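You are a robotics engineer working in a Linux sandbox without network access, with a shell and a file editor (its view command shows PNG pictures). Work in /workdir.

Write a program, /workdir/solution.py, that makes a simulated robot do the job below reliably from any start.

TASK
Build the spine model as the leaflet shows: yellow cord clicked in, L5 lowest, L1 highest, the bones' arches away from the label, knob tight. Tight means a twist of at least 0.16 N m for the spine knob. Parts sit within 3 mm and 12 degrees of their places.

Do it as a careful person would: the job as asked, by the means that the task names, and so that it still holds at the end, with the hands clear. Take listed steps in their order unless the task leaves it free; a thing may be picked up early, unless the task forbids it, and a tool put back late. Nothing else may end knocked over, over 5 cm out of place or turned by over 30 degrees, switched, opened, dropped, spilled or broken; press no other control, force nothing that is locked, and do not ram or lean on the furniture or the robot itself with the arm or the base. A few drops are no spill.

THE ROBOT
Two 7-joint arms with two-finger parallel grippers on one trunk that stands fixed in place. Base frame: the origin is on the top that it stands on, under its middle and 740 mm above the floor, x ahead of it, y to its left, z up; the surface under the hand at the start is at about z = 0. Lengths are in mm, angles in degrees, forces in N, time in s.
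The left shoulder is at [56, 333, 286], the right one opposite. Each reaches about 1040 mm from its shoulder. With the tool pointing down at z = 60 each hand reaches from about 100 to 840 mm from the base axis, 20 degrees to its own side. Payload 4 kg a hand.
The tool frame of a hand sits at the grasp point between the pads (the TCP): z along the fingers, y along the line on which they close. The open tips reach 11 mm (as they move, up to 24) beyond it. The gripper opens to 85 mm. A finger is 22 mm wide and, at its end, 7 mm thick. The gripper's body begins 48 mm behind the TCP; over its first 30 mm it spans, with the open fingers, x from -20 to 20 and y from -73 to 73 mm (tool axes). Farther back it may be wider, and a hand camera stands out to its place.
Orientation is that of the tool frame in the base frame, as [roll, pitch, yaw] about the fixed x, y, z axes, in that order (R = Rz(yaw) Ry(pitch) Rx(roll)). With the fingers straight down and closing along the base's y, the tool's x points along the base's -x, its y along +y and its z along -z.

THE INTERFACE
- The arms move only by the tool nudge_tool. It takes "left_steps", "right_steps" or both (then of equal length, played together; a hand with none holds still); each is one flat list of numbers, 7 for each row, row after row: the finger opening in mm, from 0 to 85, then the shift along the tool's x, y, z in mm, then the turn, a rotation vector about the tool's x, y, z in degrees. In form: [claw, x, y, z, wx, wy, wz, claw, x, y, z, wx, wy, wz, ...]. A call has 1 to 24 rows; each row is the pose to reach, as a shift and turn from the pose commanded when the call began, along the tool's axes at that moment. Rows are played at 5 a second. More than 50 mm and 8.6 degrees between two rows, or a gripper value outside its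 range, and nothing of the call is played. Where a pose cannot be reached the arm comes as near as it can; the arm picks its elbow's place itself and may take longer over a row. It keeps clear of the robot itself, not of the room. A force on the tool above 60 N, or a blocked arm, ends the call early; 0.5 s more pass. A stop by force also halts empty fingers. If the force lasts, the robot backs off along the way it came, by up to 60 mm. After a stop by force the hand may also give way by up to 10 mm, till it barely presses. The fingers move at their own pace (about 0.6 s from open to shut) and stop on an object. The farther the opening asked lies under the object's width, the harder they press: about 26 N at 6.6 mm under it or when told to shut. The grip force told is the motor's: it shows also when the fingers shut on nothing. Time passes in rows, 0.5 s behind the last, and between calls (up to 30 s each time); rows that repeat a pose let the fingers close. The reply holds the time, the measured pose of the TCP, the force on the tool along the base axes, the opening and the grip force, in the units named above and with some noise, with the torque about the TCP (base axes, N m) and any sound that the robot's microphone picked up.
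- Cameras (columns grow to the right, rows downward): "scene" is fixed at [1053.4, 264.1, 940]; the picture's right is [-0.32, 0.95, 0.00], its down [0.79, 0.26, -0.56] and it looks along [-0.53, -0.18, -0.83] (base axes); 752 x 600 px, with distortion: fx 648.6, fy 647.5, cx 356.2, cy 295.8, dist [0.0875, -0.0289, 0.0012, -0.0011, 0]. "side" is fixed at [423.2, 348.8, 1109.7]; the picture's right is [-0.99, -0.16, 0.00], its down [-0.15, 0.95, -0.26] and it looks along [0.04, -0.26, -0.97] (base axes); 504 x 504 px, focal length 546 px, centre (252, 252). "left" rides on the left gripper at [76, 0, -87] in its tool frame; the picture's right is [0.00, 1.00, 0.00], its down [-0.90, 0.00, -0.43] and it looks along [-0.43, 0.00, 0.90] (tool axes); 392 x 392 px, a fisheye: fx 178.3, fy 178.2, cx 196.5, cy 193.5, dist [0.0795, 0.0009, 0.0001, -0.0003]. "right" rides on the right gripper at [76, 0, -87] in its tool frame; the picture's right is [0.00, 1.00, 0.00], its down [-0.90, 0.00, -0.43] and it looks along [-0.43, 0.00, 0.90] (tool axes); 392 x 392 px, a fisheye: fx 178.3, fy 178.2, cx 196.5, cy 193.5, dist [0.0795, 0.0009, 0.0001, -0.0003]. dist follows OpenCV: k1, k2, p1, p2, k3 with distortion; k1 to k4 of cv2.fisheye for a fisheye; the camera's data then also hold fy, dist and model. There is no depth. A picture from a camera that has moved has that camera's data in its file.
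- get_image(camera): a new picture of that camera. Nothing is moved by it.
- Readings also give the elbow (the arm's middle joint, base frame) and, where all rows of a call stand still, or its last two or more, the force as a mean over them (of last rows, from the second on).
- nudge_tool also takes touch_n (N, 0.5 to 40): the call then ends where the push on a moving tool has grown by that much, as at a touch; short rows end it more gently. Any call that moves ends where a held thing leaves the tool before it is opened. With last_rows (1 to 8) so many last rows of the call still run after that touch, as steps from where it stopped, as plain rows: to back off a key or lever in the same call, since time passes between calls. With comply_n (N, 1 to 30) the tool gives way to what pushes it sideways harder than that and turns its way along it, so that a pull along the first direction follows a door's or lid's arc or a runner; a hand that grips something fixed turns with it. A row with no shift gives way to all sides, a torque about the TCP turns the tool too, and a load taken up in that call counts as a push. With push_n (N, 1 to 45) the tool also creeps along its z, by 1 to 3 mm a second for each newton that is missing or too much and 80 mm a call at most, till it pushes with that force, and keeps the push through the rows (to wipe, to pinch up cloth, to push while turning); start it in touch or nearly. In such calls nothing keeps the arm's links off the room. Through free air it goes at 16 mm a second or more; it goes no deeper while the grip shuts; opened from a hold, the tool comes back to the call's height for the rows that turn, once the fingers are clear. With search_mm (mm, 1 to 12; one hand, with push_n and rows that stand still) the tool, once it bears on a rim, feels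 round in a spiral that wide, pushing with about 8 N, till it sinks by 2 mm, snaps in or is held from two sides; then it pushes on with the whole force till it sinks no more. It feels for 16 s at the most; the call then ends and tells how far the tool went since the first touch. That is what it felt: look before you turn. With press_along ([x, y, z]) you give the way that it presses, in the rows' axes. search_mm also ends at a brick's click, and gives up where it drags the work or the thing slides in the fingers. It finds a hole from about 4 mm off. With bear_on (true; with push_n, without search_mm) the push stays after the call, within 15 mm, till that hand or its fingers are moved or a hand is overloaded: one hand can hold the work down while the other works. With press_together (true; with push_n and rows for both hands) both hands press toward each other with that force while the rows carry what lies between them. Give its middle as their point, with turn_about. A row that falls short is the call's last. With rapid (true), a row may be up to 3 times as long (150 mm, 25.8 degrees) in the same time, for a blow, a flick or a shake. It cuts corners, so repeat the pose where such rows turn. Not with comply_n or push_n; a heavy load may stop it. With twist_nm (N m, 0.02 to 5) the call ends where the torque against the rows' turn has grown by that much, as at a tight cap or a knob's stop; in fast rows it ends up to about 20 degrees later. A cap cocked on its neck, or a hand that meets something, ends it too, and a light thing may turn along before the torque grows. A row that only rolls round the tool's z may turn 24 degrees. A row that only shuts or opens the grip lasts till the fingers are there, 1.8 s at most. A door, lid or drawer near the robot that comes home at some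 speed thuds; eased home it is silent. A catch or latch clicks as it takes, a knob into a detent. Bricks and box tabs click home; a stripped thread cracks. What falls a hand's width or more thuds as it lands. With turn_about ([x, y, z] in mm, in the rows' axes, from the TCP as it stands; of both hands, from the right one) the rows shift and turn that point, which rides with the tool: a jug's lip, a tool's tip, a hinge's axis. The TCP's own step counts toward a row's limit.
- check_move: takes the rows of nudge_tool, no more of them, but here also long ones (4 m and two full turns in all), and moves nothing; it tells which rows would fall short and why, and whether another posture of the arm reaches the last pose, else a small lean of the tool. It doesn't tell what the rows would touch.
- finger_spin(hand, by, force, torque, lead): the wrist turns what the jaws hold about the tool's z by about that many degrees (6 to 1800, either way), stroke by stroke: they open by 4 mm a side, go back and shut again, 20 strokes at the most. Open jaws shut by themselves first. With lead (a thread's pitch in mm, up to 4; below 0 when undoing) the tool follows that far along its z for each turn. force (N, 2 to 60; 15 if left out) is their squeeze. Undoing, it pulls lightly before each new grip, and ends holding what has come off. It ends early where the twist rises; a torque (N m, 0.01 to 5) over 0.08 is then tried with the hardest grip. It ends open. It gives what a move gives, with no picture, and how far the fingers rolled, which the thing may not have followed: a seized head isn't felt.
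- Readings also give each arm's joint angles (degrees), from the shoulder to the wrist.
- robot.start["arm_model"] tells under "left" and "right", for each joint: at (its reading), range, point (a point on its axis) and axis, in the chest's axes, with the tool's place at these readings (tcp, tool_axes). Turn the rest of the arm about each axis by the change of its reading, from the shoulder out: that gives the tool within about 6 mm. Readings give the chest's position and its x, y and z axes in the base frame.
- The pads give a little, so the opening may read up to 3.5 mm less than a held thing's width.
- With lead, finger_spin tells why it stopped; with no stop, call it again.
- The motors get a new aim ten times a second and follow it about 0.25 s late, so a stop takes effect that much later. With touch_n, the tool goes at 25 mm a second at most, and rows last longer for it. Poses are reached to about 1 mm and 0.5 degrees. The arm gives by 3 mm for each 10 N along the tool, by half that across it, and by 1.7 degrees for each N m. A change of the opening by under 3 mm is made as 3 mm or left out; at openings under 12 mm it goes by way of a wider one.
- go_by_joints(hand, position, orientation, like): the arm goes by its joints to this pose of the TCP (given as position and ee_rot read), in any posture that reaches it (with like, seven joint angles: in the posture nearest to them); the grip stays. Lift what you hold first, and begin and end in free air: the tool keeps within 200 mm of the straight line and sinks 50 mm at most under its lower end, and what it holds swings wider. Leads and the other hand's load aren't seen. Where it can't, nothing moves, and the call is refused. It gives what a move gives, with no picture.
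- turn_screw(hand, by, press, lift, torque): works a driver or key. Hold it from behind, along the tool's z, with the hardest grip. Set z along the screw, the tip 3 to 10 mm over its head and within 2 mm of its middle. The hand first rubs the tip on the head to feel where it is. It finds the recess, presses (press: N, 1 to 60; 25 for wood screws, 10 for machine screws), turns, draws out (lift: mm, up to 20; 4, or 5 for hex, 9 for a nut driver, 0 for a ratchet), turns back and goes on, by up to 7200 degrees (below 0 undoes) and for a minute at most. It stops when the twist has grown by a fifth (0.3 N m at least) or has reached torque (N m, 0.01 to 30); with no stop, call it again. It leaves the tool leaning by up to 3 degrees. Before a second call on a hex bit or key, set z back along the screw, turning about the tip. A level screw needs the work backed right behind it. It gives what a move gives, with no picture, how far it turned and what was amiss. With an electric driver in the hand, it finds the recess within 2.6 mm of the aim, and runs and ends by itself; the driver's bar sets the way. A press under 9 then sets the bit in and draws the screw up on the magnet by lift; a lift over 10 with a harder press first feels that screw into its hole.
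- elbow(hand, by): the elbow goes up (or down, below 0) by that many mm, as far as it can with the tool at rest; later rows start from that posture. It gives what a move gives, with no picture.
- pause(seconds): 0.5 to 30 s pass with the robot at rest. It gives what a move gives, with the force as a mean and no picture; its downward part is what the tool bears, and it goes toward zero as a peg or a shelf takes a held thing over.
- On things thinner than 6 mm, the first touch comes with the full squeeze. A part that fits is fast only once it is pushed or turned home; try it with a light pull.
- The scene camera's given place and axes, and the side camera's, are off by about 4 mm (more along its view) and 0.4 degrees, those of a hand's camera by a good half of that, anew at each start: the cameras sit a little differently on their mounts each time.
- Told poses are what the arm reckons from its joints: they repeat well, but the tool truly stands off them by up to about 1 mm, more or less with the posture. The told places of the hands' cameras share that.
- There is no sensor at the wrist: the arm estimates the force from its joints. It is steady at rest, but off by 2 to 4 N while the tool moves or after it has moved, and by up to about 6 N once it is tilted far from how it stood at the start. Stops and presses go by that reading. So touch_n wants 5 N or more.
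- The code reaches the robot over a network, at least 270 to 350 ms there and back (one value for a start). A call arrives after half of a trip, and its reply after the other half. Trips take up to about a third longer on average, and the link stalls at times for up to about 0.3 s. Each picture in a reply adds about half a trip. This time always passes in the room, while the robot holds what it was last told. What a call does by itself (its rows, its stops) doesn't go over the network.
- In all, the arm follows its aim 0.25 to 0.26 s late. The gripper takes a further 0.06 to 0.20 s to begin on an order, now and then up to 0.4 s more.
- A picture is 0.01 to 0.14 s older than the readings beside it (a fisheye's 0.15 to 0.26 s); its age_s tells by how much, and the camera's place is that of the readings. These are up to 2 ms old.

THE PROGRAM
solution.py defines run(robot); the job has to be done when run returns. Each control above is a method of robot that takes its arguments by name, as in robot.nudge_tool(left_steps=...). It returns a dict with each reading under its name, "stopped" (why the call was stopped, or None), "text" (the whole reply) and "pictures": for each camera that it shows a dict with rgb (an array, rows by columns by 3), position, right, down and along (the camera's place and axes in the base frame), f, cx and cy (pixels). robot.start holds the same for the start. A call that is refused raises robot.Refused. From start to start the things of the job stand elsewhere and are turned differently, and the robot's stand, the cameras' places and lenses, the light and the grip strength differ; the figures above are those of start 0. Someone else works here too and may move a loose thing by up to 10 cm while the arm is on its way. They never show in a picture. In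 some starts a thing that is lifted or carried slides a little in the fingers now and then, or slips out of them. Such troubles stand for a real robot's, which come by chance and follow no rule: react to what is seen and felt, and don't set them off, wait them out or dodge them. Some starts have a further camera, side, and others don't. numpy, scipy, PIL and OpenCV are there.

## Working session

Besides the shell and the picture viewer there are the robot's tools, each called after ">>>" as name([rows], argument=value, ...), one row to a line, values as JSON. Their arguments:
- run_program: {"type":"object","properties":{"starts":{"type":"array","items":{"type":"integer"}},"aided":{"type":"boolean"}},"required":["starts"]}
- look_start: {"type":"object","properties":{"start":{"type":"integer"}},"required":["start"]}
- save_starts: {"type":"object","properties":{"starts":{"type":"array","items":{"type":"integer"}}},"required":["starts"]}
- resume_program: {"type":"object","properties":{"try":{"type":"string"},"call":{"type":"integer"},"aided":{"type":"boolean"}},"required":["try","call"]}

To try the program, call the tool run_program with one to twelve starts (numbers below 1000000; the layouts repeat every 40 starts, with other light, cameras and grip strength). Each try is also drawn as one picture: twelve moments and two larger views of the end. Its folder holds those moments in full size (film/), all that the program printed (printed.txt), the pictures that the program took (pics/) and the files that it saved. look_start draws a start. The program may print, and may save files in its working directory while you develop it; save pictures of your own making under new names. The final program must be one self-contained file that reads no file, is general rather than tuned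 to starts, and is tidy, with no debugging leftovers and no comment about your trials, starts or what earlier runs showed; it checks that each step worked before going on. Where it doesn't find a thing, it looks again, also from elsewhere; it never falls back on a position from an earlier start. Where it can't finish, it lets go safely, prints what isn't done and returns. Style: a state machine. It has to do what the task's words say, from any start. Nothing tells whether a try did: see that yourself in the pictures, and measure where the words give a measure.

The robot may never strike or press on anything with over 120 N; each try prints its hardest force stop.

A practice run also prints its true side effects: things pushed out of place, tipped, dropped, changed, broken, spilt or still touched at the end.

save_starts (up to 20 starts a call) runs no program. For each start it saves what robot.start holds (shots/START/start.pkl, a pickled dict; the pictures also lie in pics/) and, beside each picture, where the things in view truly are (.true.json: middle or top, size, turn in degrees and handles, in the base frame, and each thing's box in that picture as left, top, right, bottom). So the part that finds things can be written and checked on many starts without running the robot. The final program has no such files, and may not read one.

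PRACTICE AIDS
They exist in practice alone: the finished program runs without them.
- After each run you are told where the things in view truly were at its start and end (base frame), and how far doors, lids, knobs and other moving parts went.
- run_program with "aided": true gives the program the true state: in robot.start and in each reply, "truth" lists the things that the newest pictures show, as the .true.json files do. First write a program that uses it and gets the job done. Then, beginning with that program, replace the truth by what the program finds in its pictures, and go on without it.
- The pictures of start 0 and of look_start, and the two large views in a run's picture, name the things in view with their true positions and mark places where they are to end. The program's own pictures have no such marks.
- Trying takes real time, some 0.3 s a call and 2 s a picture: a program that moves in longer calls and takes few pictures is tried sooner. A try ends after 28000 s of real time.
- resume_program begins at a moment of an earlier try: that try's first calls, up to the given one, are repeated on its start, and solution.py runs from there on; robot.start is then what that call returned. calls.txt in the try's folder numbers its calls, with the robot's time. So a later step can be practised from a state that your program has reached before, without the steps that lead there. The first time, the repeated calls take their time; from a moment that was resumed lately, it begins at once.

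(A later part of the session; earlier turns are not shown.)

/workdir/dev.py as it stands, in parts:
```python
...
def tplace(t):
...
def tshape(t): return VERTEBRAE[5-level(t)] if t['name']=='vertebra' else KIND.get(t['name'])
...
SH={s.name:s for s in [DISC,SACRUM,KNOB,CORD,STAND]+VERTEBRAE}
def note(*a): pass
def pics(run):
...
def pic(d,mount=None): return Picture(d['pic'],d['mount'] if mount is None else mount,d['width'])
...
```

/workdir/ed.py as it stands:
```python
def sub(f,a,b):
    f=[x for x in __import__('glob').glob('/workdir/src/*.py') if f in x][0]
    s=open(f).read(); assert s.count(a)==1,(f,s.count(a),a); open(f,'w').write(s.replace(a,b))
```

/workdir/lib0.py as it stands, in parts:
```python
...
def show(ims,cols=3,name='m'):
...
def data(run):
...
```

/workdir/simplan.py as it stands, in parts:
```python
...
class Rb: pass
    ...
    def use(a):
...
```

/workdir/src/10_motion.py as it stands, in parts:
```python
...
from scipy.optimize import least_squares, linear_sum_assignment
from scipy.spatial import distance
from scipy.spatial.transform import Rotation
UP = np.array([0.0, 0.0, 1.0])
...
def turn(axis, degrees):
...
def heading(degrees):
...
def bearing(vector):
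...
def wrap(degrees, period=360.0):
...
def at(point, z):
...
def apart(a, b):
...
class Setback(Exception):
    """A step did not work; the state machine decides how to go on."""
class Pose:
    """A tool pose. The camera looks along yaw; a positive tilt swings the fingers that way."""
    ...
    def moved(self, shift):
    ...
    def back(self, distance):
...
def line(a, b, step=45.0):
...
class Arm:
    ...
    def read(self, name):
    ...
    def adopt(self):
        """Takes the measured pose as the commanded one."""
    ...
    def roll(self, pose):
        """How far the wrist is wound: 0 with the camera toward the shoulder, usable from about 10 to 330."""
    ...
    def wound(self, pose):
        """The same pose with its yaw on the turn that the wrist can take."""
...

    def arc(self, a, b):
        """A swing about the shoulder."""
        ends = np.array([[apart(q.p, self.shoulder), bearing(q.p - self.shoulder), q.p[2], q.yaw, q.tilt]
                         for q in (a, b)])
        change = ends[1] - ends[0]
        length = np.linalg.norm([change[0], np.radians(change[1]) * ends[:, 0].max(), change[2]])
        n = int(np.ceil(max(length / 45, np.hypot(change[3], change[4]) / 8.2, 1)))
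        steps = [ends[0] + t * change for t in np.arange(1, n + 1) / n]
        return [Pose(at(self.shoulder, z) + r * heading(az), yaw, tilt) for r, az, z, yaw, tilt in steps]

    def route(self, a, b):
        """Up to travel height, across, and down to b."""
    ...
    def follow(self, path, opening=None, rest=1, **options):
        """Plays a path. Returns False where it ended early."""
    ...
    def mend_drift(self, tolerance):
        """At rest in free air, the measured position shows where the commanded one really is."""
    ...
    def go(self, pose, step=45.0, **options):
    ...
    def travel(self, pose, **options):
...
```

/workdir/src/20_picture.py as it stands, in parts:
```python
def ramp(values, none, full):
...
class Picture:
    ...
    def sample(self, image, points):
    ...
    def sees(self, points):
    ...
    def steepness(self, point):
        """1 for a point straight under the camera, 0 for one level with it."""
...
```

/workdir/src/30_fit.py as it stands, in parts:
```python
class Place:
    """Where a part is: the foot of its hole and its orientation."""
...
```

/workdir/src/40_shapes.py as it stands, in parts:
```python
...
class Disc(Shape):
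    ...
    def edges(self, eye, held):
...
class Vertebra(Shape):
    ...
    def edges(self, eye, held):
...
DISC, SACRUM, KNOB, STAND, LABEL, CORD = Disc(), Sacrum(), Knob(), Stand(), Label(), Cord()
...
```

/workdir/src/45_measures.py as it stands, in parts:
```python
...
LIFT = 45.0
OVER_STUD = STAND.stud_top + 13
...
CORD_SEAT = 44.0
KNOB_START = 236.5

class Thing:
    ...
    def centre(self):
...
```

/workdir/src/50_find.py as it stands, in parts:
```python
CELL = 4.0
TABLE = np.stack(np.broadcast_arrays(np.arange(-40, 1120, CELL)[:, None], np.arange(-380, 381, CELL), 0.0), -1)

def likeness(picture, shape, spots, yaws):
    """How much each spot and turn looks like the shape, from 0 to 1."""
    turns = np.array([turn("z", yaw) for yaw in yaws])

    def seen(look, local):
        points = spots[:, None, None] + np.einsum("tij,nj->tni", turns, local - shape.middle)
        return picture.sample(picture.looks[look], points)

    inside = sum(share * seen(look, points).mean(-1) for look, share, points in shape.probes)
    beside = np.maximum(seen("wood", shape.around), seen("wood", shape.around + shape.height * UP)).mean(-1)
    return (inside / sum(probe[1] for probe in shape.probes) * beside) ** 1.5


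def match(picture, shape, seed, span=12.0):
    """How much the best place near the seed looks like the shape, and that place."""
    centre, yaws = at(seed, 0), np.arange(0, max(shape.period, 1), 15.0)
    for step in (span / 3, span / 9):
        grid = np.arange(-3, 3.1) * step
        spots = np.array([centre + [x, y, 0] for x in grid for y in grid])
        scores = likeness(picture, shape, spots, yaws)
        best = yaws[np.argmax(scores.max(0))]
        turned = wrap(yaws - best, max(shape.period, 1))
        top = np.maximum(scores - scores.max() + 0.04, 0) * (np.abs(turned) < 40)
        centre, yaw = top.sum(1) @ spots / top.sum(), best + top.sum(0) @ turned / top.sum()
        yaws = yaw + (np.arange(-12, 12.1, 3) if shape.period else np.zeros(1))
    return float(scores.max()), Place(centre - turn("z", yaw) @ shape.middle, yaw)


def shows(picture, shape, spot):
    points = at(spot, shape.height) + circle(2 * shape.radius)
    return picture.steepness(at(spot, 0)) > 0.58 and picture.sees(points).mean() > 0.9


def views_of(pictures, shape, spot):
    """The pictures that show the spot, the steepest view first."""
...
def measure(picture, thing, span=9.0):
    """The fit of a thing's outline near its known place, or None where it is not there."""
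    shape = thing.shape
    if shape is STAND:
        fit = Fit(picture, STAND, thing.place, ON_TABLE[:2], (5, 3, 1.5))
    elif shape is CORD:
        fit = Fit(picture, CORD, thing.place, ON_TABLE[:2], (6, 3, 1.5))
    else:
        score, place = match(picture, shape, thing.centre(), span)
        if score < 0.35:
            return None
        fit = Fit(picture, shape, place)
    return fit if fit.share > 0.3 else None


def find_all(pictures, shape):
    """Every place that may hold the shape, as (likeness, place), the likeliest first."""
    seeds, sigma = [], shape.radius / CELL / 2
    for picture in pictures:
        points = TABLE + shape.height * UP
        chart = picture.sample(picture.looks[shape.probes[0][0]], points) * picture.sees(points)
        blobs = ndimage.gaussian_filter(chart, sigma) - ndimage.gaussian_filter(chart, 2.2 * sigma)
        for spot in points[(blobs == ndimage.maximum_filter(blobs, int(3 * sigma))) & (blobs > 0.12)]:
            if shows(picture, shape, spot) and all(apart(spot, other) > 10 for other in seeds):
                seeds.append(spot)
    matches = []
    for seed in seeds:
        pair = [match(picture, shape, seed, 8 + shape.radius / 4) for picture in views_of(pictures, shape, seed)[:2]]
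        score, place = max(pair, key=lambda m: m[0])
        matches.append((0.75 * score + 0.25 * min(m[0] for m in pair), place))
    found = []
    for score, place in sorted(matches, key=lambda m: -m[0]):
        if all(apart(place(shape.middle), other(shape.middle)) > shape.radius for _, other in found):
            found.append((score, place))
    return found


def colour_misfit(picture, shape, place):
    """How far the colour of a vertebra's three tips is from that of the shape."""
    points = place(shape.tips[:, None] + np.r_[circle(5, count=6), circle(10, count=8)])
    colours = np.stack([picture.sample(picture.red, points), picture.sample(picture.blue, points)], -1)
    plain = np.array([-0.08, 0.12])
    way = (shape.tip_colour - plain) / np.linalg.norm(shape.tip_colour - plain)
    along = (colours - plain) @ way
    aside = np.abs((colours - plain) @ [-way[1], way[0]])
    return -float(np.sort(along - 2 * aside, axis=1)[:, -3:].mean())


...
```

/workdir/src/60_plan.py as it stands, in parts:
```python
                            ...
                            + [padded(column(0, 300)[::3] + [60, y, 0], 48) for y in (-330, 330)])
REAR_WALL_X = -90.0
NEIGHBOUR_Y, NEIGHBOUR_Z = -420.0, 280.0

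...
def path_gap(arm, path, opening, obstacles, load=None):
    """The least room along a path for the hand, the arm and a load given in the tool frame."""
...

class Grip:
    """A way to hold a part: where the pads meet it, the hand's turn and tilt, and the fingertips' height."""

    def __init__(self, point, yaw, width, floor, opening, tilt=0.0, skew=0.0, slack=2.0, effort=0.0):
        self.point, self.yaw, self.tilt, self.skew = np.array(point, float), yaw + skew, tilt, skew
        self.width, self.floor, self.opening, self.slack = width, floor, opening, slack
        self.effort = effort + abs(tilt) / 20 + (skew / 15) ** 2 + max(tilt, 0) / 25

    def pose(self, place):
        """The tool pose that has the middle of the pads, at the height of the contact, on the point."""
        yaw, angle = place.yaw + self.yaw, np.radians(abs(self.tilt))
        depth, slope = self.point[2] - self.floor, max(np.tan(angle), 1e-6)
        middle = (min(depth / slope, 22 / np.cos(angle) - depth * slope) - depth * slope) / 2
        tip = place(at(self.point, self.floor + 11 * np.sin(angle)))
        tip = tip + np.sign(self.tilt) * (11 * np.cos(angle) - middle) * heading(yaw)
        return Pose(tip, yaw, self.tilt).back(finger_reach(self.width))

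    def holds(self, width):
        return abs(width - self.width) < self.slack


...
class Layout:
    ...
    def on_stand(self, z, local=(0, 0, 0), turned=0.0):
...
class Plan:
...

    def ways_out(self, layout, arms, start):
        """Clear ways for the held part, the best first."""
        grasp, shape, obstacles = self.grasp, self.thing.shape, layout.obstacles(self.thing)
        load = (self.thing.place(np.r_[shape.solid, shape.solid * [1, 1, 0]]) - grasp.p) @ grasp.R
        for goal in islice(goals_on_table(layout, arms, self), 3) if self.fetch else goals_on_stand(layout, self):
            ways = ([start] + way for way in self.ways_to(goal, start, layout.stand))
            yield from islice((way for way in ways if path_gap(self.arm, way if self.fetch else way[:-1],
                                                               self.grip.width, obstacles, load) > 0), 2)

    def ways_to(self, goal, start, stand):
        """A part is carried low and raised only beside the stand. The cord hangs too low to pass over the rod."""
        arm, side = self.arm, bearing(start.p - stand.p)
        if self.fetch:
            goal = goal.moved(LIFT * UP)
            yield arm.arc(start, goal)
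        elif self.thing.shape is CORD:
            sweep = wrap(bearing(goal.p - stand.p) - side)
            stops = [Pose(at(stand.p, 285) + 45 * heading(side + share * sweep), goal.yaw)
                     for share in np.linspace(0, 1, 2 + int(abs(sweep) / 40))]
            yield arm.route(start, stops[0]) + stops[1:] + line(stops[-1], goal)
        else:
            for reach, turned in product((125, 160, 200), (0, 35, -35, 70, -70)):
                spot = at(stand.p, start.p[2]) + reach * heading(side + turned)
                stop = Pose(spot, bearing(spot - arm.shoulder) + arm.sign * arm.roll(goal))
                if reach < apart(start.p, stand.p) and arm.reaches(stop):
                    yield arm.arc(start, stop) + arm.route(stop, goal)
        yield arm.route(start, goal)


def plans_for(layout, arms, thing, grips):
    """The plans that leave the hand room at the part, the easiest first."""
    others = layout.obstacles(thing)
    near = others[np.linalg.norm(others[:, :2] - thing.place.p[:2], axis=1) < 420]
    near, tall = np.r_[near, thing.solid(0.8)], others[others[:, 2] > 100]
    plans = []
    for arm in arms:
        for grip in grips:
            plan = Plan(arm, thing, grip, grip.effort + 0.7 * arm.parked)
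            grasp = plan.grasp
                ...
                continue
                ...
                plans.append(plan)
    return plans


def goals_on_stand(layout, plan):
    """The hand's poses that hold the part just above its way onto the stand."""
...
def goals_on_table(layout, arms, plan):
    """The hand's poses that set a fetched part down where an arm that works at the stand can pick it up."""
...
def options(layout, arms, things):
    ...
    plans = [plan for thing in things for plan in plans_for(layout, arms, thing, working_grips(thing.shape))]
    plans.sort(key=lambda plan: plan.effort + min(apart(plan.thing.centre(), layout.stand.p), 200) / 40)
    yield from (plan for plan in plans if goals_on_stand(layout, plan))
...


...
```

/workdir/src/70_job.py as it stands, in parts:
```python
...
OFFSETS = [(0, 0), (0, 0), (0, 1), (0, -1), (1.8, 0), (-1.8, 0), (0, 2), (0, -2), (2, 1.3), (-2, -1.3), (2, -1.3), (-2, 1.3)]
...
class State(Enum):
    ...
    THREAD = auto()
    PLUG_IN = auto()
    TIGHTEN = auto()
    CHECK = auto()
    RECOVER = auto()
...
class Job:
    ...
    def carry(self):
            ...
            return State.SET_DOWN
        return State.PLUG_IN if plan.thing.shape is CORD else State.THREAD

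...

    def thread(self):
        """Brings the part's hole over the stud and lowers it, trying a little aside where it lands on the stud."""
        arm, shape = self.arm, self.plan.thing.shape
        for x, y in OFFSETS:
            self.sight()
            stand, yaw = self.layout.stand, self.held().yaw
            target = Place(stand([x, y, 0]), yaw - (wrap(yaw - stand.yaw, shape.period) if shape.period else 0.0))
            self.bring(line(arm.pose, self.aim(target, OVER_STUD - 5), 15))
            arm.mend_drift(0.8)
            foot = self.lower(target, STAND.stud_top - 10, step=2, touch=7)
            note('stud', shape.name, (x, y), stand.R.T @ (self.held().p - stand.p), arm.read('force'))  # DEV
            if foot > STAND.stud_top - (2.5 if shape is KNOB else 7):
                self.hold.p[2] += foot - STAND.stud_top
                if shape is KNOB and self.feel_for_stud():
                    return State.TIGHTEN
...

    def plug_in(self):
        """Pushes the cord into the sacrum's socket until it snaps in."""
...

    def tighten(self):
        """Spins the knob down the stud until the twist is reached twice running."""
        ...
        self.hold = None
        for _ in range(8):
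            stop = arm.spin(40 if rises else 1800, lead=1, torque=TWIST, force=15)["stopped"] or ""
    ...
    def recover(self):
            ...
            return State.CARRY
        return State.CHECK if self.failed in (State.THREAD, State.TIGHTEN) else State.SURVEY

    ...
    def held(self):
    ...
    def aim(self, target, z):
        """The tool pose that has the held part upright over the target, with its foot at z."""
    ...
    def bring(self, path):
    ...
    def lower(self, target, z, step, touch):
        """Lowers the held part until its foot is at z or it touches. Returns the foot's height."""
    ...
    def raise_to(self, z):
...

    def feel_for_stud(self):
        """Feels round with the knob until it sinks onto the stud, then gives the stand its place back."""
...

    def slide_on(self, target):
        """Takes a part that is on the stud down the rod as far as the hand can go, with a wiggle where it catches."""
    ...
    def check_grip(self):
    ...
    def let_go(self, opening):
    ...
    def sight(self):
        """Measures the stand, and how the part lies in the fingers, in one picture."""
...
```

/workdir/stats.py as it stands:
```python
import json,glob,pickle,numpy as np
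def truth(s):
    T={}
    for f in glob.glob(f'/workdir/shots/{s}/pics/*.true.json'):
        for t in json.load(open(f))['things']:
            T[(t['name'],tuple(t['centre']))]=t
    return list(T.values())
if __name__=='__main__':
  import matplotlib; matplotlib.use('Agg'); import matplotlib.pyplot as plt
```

View /workdir/v/m.png

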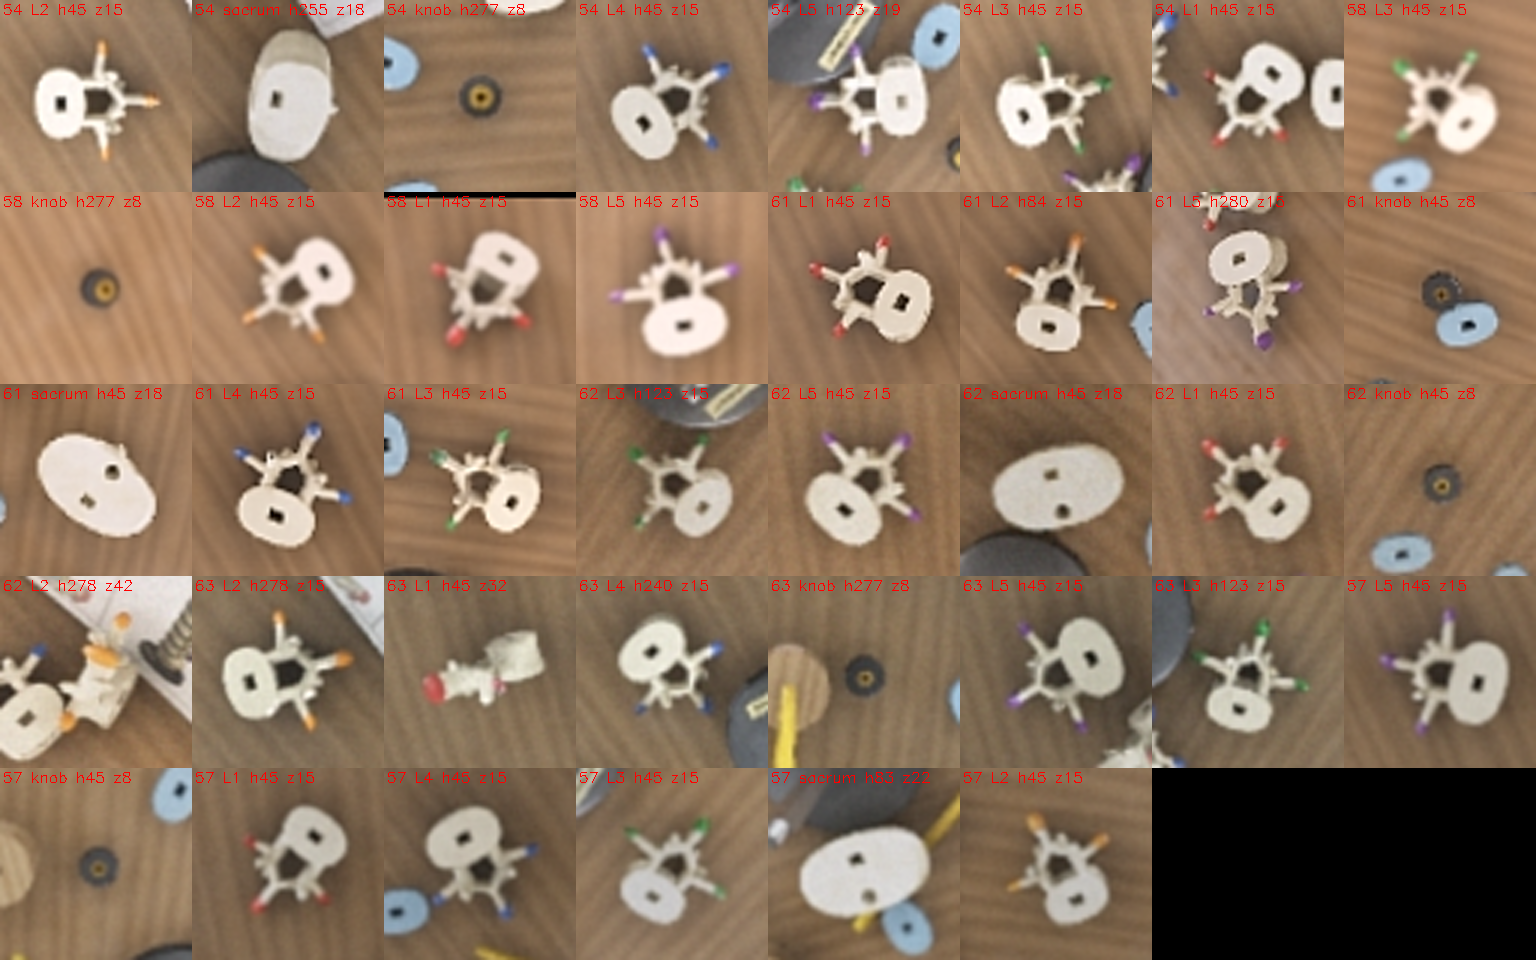

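```bash
cd /workdir; cat > /tmp/a.py <<'EOF'
from ed import sub
s=open('src/70_job.py').read()
a=s.index("    def thread(self):"); b=s.index("    def plug_in(self):")
s=s[:a]+'''    def thread(self):
        """Brings the part's hole over the stud and lowers it, trying a little aside where it lands on the stud."""
        for x, y in OFFSETS:
            target = self.touch_stud(self.layout.stand.R @ [x, y, 0])
            foot = self.held().p[2]
            if foot > STAND.stud_top - 7:
                self.hold.p[2] += foot - STAND.stud_top
            elif self.slide_on(target):
                self.let_go(self.plan.grip.width + 10)
                return State.CHECK
            self.raise_to(OVER_STUD)
        raise Setback(f"the {self.plan.thing.shape.name} does not go onto the rod")

'''+s[b:]
a=s.index("    def tighten(self):"); b=s.index("        for _ in range(8):")
s=s[:a]+'''    def put_on_knob(self):
        """Learns the stud's height with the knob's flat underside, then lets the knob sink onto the stud."""
        arm = self.arm
        for side in (1, -1, 1):
            self.touch_stud(4.5 * side * arm.R[:, 1])
            self.hold.p[2] += self.held().p[2] - STAND.stud_top
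            self.raise_to(OVER_STUD)
            self.touch_stud(np.zeros(3))
            if self.held().p[2] > STAND.stud_top - 3.5:
                arm.follow([arm.pose] * 2, search_mm=4, push_n=8)
                arm.adopt()
                self.check_grip()
                note('search', self.held().p - self.layout.stand.p, arm.read('force'))  # DEV
            aside = at(self.held().p - self.layout.stand.p, 0)
            if np.linalg.norm(aside) > 3:
                self.bring(line(arm.pose, arm.pose.moved(aside * (1.5 / np.linalg.norm(aside) - 1)), 2))
            if abs(self.held().p[2] - KNOB_START) < 2.2:
                self.let_go(self.plan.grip.opening)
                return State.TIGHTEN
            self.raise_to(OVER_STUD + 5)
        raise Setback("the knob does not go onto the stud")

    def tighten(self):
        """Spins the knob down the stud until the twist is reached twice running."""
        arm, grip, rises = self.arm, self.plan.grip, 0
        facing = arm.pose.yaw - grip.yaw - self.layout.stand.yaw
        pose = arm.wound(grip.pose(self.layout.on_stand(KNOB_START, turned=facing)))
        if np.linalg.norm(pose.p - arm.pose.p) > 15:
            arm.travel(pose.back(20), opening=grip.opening)
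        arm.go(pose, step=4, touch_n=8)
'''+s[b:]
a=s.index("    def feel_for_stud(self):"); b=s.index("    def slide_on(self, target):")
s=s[:a]+'''    def touch_stud(self, aside):
        """Lowers the held part onto the stud, or that far aside of it. Returns the place aimed at."""
        self.sight()
        arm, stand, period, yaw = self.arm, self.layout.stand, self.plan.thing.shape.period, self.held().yaw
        target = Place(stand.p + aside, yaw - (wrap(yaw - stand.yaw, period) if period else 0.0))
        self.bring(line(arm.pose, self.aim(target, OVER_STUD - 5), 15))
        arm.mend_drift(0.8)
        self.lower(target, STAND.stud_top - (14 if self.plan.thing.shape is KNOB else 10), step=2, touch=7)
        note('stud', self.plan.thing.shape.name, aside[:2], stand.R.T @ (self.held().p - stand.p), arm.read('force'))  # DEV
        return target

'''+s[b:]
open('src/70_job.py','w').write(s)
sub('job','''    PLUG_IN = auto()
''','''    PLUG_IN = auto()
    PUT_ON_KNOB = auto()
''')
sub('job','''        return State.PLUG_IN if plan.thing.shape is CORD else State.THREAD''','''        return {CORD: State.PLUG_IN, KNOB: State.PUT_ON_KNOB}.get(plan.thing.shape, State.THREAD)''')
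sub('job','''(State.THREAD, State.TIGHTEN) else''','''(State.THREAD, State.PUT_ON_KNOB, State.TIGHTEN) else''')
sub('shapes','KNOB_START = 236.5','KNOB_START = 236.2') if 'KNOB_START = 236.5' in open('src/40_shapes.py').read() else sub('measures','KNOB_START = 236.5','KNOB_START = 236.2')
EOF
python - < /tmp/a.py; cat simplan.py
```

```text
from dev import *
from stats import truth
import time,os
class Rb: pass
for s in eval(os.environ.get("S","range(40)")):
    rb=Rb(); rb.start=pickle.load(open(f'shots/{s}/start.pkl','rb'))
    arms=[Arm(rb,'left'),Arm(rb,'right')]; arms[1].parked=True
    L=tlayout(truth(s)); out=[]; t0=time.time()
    def use(a):
        for o in arms:
            if o is not a: o.pose=o.parking; o.parked=True
        a.parked=False
    use(arms[0]); arms[0].pose=arms[0].wound(SURVEY_POSES[-1])
    for sh in STEPS:
        for attempt in range(4):
            things=[t for t in L.loose if t.shape is sh]
            if not things: out.append('missing'+sh.name); break
            n=0
            for p in options(L,arms,things):
                n+=1
                w=p.way_in(L)
                wo=w and next(p.ways_out(L,arms,p.grasp.moved(LIFT*UP)),None)
                if wo: break
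            else:
                out.append(f'FAIL {sh.name} {[np.round(t.centre()[:2]) for t in things]}'); L.loose.remove(things[0]); L.built.append(sh); break
            use(p.arm); th=p.thing
            p.arm.pose=p.arm.above(wo[-1])
            if not p.fetch:
                L.loose.remove(th); L.built.append(sh); break
            g=wo[-1].moved(-LIFT*UP)
            pt=p.grip.point; h='B' if abs(pt[1])<20 else 'S' if pt[1]>60 else 'T'
            out.append(f"{sh.name}:{p.arm.name[0]}{h}{p.grip.tilt}/{p.grip.skew}"+(f"#{n}" if n>3 else ''))
            Rr=g.R@p.grasp.R.T; th.place=Place(g.p+Rr@(th.place.p-p.grasp.p),R=Rr@th.place.R)
        else: out.append('LOOP'+sh.name); L.loose.remove(th); L.built.append(sh)
    print(s,' '.join(out),round(time.time()-t0),flush=True)
```

```bash
cd /workdir; cat > /tmp/a.py <<'EOF'
from ed import sub
sub('motion','''    def arc(self, a, b):
        """A swing about the shoulder."""''','''    def arc(self, a, b, bow=0.0):
        """A swing about the shoulder, bowed to one side by so many millimetres."""''')
sub('motion','''        n = int(np.ceil(max(length / 45, np.hypot(change[3], change[4]) / 8.2, 1)))
        steps = [ends[0] + t * change for t in np.arange(1, n + 1) / n]
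        return [Pose(at(self.shoulder, z) + r * heading(az), yaw, tilt) for r, az, z, yaw, tilt in steps]
''','''        n = int(np.ceil(max((length + np.pi * abs(bow)) / 45, np.hypot(change[3], change[4]) / 8.2, 1)))
        shares, aside = np.arange(1, n + 1) / n, bow * heading(bearing(b.p - a.p) + 90)
        return [Pose(at(self.shoulder, z) + r * heading(az) + np.sin(np.pi * share) * aside, yaw, tilt)
                for share, (r, az, z, yaw, tilt) in zip(shares, ends[0] + shares[:, None] * change)]
''')
s=open('src/60_plan.py').read()
a=s.index("    def ways_out(self"); b=s.index("def plans_for(")
s=s[:a]+'''    def ways_out(self, layout, arms, start):
        """Clear ways for the held part, first those that pass over the fewest things."""
        grasp, shape, obstacles = self.grasp, self.thing.shape, layout.obstacles(self.thing)
        load = (self.thing.place(np.r_[shape.solid, shape.solid * [1, 1, 0]]) - grasp.p) @ grasp.R
        for goal in islice(goals_on_table(layout, arms, self), 3) if self.fetch else goals_on_stand(layout, self):
            ways = sorted(([start] + way for way in self.ways_to(goal, start, layout.stand)),
                          key=lambda way: overflight(way, load, obstacles))
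            yield from islice((way for way in ways if all(map(self.arm.reaches, way[1:])) and path_gap(
                self.arm, way if self.fetch else way[:-1], self.grip.width, obstacles, load) > 0), 3)

    def ways_to(self, goal, start, stand):
        """A part is carried low and raised only beside the stand. The cord hangs too low to pass over the rod."""
        arm, side = self.arm, bearing(start.p - stand.p)
        if self.fetch:
            goal = goal.moved(LIFT * UP)
            yield from (arm.arc(start, goal, bow) for bow in BOWS)
        elif self.thing.shape is CORD:
            sweep = wrap(bearing(goal.p - stand.p) - side)
            stops = [Pose(at(stand.p, 285) + 45 * heading(side + share * sweep), goal.yaw, goal.tilt)
                     for share in np.linspace(0, 1, 2 + int(abs(sweep) / 40))]
            yield arm.route(start, stops[0]) + stops[1:] + line(stops[-1], goal)
        else:
            for reach, turned in product((125, 150, 175, 205), range(-75, 76, 25)):
                spot = at(stand.p, start.p[2]) + reach * heading(side + turned)
                stop = Pose(spot, bearing(spot - arm.shoulder) + arm.sign * arm.roll(goal))
                if reach < apart(start.p, stand.p) + 30:
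                    yield from (arm.arc(start, stop, bow) + arm.route(stop, goal) for bow in BOWS)
        yield arm.route(start, goal)


'''+s[b:]
s=s.replace('''class Grip:
''','''def overflight(path, load, obstacles):
    """How much of a path a load spends high up or over other things and the table's edges."""
    points = np.array([pose.p + load[::3] @ pose.R.T for pose in path])
    heights = points[..., 2].min(1)
    room = cKDTree(obstacles[:, :2]).query(points[..., :2])[0].min(1)
    room = np.minimum(room, TABLE_SIDE - np.abs(points[..., 1]).max(1))
    return float(np.sum((ramp(room - heights / 15, 28, 6) + 0.1) * (1 + heights / 150)))


class Grip:
''',1)
s=s.replace('''REAR_WALL_X = -90.0
''','''REAR_WALL_X, TABLE_SIDE = -90.0, 350.0
BOWS = (0, 30, -30, 60, -60, 100, -100)
''',1)
s=s.replace("min(apart(plan.thing.centre(), layout.stand.p), 200) / 40)","np.interp(apart(plan.thing.centre(), layout.stand.p), [0, 200, 600], [0, 5, 8]))")
open('src/60_plan.py','w').write(s)
sub('motion','from scipy.spatial import distance','from scipy.spatial import cKDTree, distance')
EOF
python - < /tmp/a.py
cat > /tmp/ex.py <<'EOF'
import re
src=open('simplan.py').read()
src=src.replace("            use(p.arm); th=p.thing\n","""            use(p.arm); th=p.thing
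            if sh is not CORD:
                from scipy.spatial import cKDTree
                ob=L.obstacles(th); load=(th.place(sh.solid)-p.grasp.p)@p.grasp.R
                pts=np.array([q.p+load@q.R.T for q in wo]); room=cKDTree(ob[:,:2]).query(pts[...,:2])[0].min(1)
                low=np.array([q.p[2]<150 for q in wo]); TOT.append([(room[low]<10).sum(),low.sum(),(room[~low]<10).sum(),(~low).sum()])
""").replace("class Rb","TOT=[]\nclass Rb")
exec(src); print(np.mean(TOT,0),len(TOT))
EOF
S="range(0,12)" python - < /tmp/ex.py | tail -13; mv src src_new; cp -r src_bak4 src;  S="range(0,12)" python - < /tmp/ex.py | tail -1; rm -r src; mv src_new src
```

```text
0 L5:lB-15/0 L1:rB-35/0 22
1 L1:lT-35/8 disc:rB0/0 13
2 L5:lS0/0 L4:lT-15/0 L1:lT-49/0 20
3 disc:lB0/0 L1:lT-15/0 disc:lB-25/0 18
4 L4:lT0/0 L1:lT-25/0 16
5 L4:lT-15/0 L1:lS-35/8 17
6 L1:rB-25/0 12
7 L4:lS-15/0 L3:rS-15/0 L1:lT-25/0 15
8 L3:lT-15/0 13
9 L5:lB-15/0 L4:rT-15/0 disc:rB-15/0 L1:rT-35/0 disc:rB-15/0 20
10 L1:lB-25/0 disc:lB0/-10 15
11 L5:lT-25/0 L1:rT-25/0 13
[ 0.29891304 16.66304348  3.4673913   7.50543478] 184
[ 1.9673913  16.18478261  4.30978261  7.63586957] 184
```

```bash
cd /workdir; cat > /tmp/a.py <<'EOF'
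from ed import sub
s=open('src/50_find.py').read()
a=s.index("def likeness("); b=s.index("def shows(")
s=s[:a]+'''def likeness(picture, shape, spots, yaws):
    """How much each spot and turn looks like the shape, from 0 to 1."""
    turns = np.array([turn("z", yaw) for yaw in yaws])

    def seen(image, local):
        return picture.sample(image, spots[:, None, None] + np.einsum("tij,nj->tni", turns, local - shape.middle))

    inside = sum(share * seen(picture.looks[look], points).mean(-1) for look, share, points in shape.probes)
    ground = 1 - picture.looks[shape.probes[0][0]] if spots[0, 2] > 0 else picture.looks["wood"]
    beside = np.maximum(seen(ground, shape.around), seen(ground, shape.around + shape.height * UP)).mean(-1)
    return (inside / sum(probe[1] for probe in shape.probes) * beside) ** 1.5


def match(pictures, shape, centre, span):
    """How much the best place near the centre, and at its height, looks like the shape, and that place."""
    yaws = np.arange(0, max(shape.period, 1), 15.0)
    for step in (span / 3, span / 9):
        grid = np.arange(-3, 3.1) * step
        spots = np.array([centre + [x, y, 0] for x in grid for y in grid])
        scores = np.mean([likeness(picture, shape, spots, yaws) for picture in pictures], axis=0)
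        best = yaws[np.argmax(scores.max(0))]
        turned = wrap(yaws - best, max(shape.period, 1))
        top = np.maximum(scores - scores.max() + 0.04, 0) * (np.abs(turned) < 40)
        centre, yaw = at(top.sum(1) @ spots / top.sum(), centre[2]), best + top.sum(0) @ turned / top.sum()
        yaws = yaw + (np.arange(-12, 12.1, 3) if shape.period else np.zeros(1))
    return float(scores.max()), Place(centre - turn("z", yaw) @ shape.middle, yaw)


'''+s[b:]
s=s.replace("match(picture, shape, thing.centre(), span)","match([picture], shape, thing.centre(), span)")
a=s.index("def find_all("); b=s.index("def colour_misfit(")
s=s[:a]+'''def find_blobs(pictures, shape, z):
    """Spots at that height where any of the pictures shows a patch of about the shape's colour and size."""
    spots, sigma, points = [], shape.radius / CELL / 2, TABLE + (z + shape.height) * UP
    for picture in pictures:
        chart = picture.sample(picture.looks[shape.probes[0][0]], points) * picture.sees(points)
        blobs = ndimage.gaussian_filter(chart, sigma) - ndimage.gaussian_filter(chart, 2.2 * sigma)
        for spot in points[(blobs == ndimage.maximum_filter(blobs, int(3 * sigma))) & (blobs > 0.12)]:
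            if shows(picture, shape, spot) and all(apart(spot, other) > 10 for other in spots):
                spots.append(at(spot, z))
    return spots


def find_all(pictures, shape):
    """Every place on the table that may hold the shape, as (likeness, place), the likeliest first."""
    matches = []
    for spot in find_blobs(pictures, shape, 0):
        pair = [match([picture], shape, spot, 8 + shape.radius / 4) for picture in views_of(pictures, shape, spot)[:2]]
        score, place = max(pair, key=lambda m: m[0])
        matches.append((0.75 * score + 0.25 * min(m[0] for m in pair), place))
    found = []
    for score, place in sorted(matches, key=lambda m: -m[0]):
        if all(apart(place(shape.middle), other(shape.middle)) > shape.radius for _, other in found):
            found.append((score, place))
    return found


def find_raised(pictures, shape, spot):
    """Places near the spot at which the shape lies on top of something, as (likeness, place), the likeliest first."""
    found = []
    for seed in find_blobs(pictures, shape, 16):
        views = views_of(pictures, shape, seed)[:4]
        if apart(seed, spot) < 130 and len(views) > 1:
            heights = np.arange(0.1, 45, 4)
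            scores = np.array([match(views, shape, at(seed, z), 8 + shape.radius / 4)[0] for z in heights])
            top = np.maximum(scores - scores.max() + 0.05, 0)
            found.append(match(views, shape, at(seed, top @ heights / top.sum()), 8 + shape.radius / 4))
    return sorted(found, key=lambda m: -m[0])


'''+s[b:]
open('src/50_find.py','w').write(s)
EOF
python - < /tmp/a.py
cat > /tmp/r.py <<'EOF'
from dev import *
import time
for s in (54,58,61,62,63,57):
    L=pics(f'024_start{s}'); D=pickle.load(open(f'runs/024_start{s}/drops.pkl','rb'))
    out=[]
    for d in D:
        if d['shape']=='cord' or not d['pics']: continue
        sh=SH[d['shape']]; ts=[]
        for tr in d['truth']:
            for t in tr or []:
                try:
                    if tshape(t) is sh: ts.append(t)
                except KeyError: pass
        if not ts: continue
        t=min(ts,key=lambda t:apart(t['centre'],d['spot']))
        t0=time.time(); F=find_raised([pic(L[i]) for i in d['pics']],sh,d['spot'])
        F=[f for f in F if apart(f[1](sh.middle),t['centre'])<30]
        odd=t['tilt'] or t['foot_top_z'][0]>1
        out.append((f"\n  ODD tilt {t['tilt']} {t['foot_top_z']} " if odd else '')+f"{d['shape']}/{len(d['pics'])}:"+(f"{F[0][0]:.2f} z{F[0][1].p[2]:.0f} e{apart(F[0][1].p,tplace(t).p):.0f} " if F else 'none ')+('\n' if odd else ''))
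    print(s,''.join(out),round(time.time()-t0,1))
EOF
python - < /tmp/r.py
```

```text
54 disc/3:1.00 z4 e2 L2/3:0.96 z1 e2 disc/2:1.00 z5 e1 
  ODD tilt 180 [0.0, 36.0] sacrum/3:0.71 z0 e22 
disc/3:1.00 z4 e1 
  ODD tilt 180 [0.0, 15.0] knob/3:0.32 z1 e5 
L4/3:0.93 z2 e2 
  ODD tilt 6 [-2.0, 39.0] L5/3:0.80 z3 e4 
L3/3:0.94 z0 e3 L1/3:none  5.3
58 L3/3:0.98 z1 e2 disc/3:1.00 z3 e0 
  ODD tilt 180 [20.0, 29.0] disc/3:1.00 z20 e1 

  ODD tilt 180 [0.0, 15.0] knob/3:none 
L2/3:0.97 z2 e3 disc/3:1.00 z3 e0 L1/3:0.97 z3 e3 L5/3:0.99 z2 e2  2.7
61 L1/3:0.99 z2 e2 disc/3:1.00 z4 e1 disc/3:1.00 z4 e1 L2/3:0.98 z0 e3 disc/3:1.00 z4 e0 L5/3:none knob/3:0.95 z2 e2 sacrum/3:1.00 z2 e1 L4/3:0.98 z1 e2 L3/3:0.95 z1 e2  4.1
62 L3/3:0.98 z0 e3 L5/3:0.99 z1 e2 disc/3:0.96 z4 e1 sacrum/3:0.97 z1 e1 disc/3:1.00 z3 e1 disc/3:1.00 z4 e1 L1/3:0.98 z1 e2 knob/3:0.98 z0 e0 
  ODD tilt 90 [-1.0, 86.0] L2/3:none 
 5.7
63 L2/3:none disc/3:1.00 z4 e2 disc/3:none 
  ODD tilt 90 [-18.0, 83.0] L1/3:0.38 z8 e38 
L4/3:0.90 z1 e2 disc/3:1.00 z4 e2 knob/3:0.96 z1 e1 L5/3:0.93 z2 e2 L3/3:0.92 z1 e2  5.5
57 disc/3:1.00 z4 e0 L5/3:0.97 z2 e1 disc/3:1.00 z2 e2 knob/3:0.99 z0 e1 L1/3:0.97 z1 e1 disc/3:1.00 z4 e1 L4/3:0.96 z1 e2 L3/3:0.93 z1 e4 
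  ODD tilt 10 [-3.0, 48.0] sacrum/3:0.95 z4 e3 
L2/3:0.96 z1 e2  2.9
```

```bash
cd /workdir; cat > /tmp/a.py <<'EOF'
from dev import *
ims=[];ys=[]
for s in (54,58,61,62,63,57):
    L=pics(f'024_start{s}'); D=pickle.load(open(f'runs/024_start{s}/drops.pkl','rb'))
    for d in D:
        if d['shape']!='cord': continue
        ts=[t for tr in d['truth'] for t in tr or [] if t['name']=='yellow nerve cord']
        print(s,d['spot'].round(),d['z'],len(d['pics']),ts[-1:] )
        if not d['pics']: continue
        c=np.array(ts[-1]['centre'],float) if ts else d['spot']
        P=max([pic(L[i]) for i in d['pics']],key=lambda P:P.sees(c[None]).mean()+P.steepness(c))
        ims.append(np.ascontiguousarray(P.data['rgb'])[20:300,56:336]); ys.append(np.dstack([(P.looks['yellow']*255).astype(np.uint8)]*3)[20:300,56:336])
show(ims+ys,len(ims))
EOF
python - < /tmp/a.py
```

```text
54 [266.  43. 128.] 121.61974026033226 3 [{'name': 'yellow nerve cord', 'centre': [335.0, 124.0, 4.0], 'size': [9.0, 9.0, 179.0], 'yaw': -39.0, 'tilt': 90, 'foot_top_z': [0.0, 9.0]}]
58 [394. -32. 128.] 121.61974026033226 3 [{'name': 'yellow nerve cord', 'centre': [472.0, 8.0, 24.0], 'size': [9.0, 9.0, 179.0], 'yaw': -62.0, 'tilt': 90, 'foot_top_z': [18.0, 31.0]}]
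61 [440. -30. 107.] 101.61974026033226 3 [{'name': 'yellow nerve cord', 'centre': [473.0, -99.0, 4.0], 'size': [9.0, 9.0, 179.0], 'yaw': -123.0, 'tilt': 90, 'foot_top_z': [0.0, 9.0]}]
62 [402. -34. 108.] 101.61974026033226 3 [{'name': 'yellow nerve cord', 'centre': [395.0, -114.0, 4.0], 'size': [9.0, 9.0, 179.0], 'yaw': -166.0, 'tilt': 90, 'foot_top_z': [-2.0, 11.0]}]
63 [246. -66. 128.] 121.61974026033226 3 [{'name': 'yellow nerve cord', 'centre': [128.0, -23.0, 43.0], 'size': [9.0, 9.0, 179.0], 'yaw': -87.0, 'tilt': 85, 'foot_top_z': [31.0, 55.0]}]
57 [329. -50. 127.] 121.61974026033226 3 [{'name': 'yellow nerve cord', 'centre': [425.0, -63.0, 4.0], 'size': [9.0, 9.0, 179.0], 'yaw': 120.0, 'tilt': 90, 'foot_top_z': [-1.0, 9.0]}]
```

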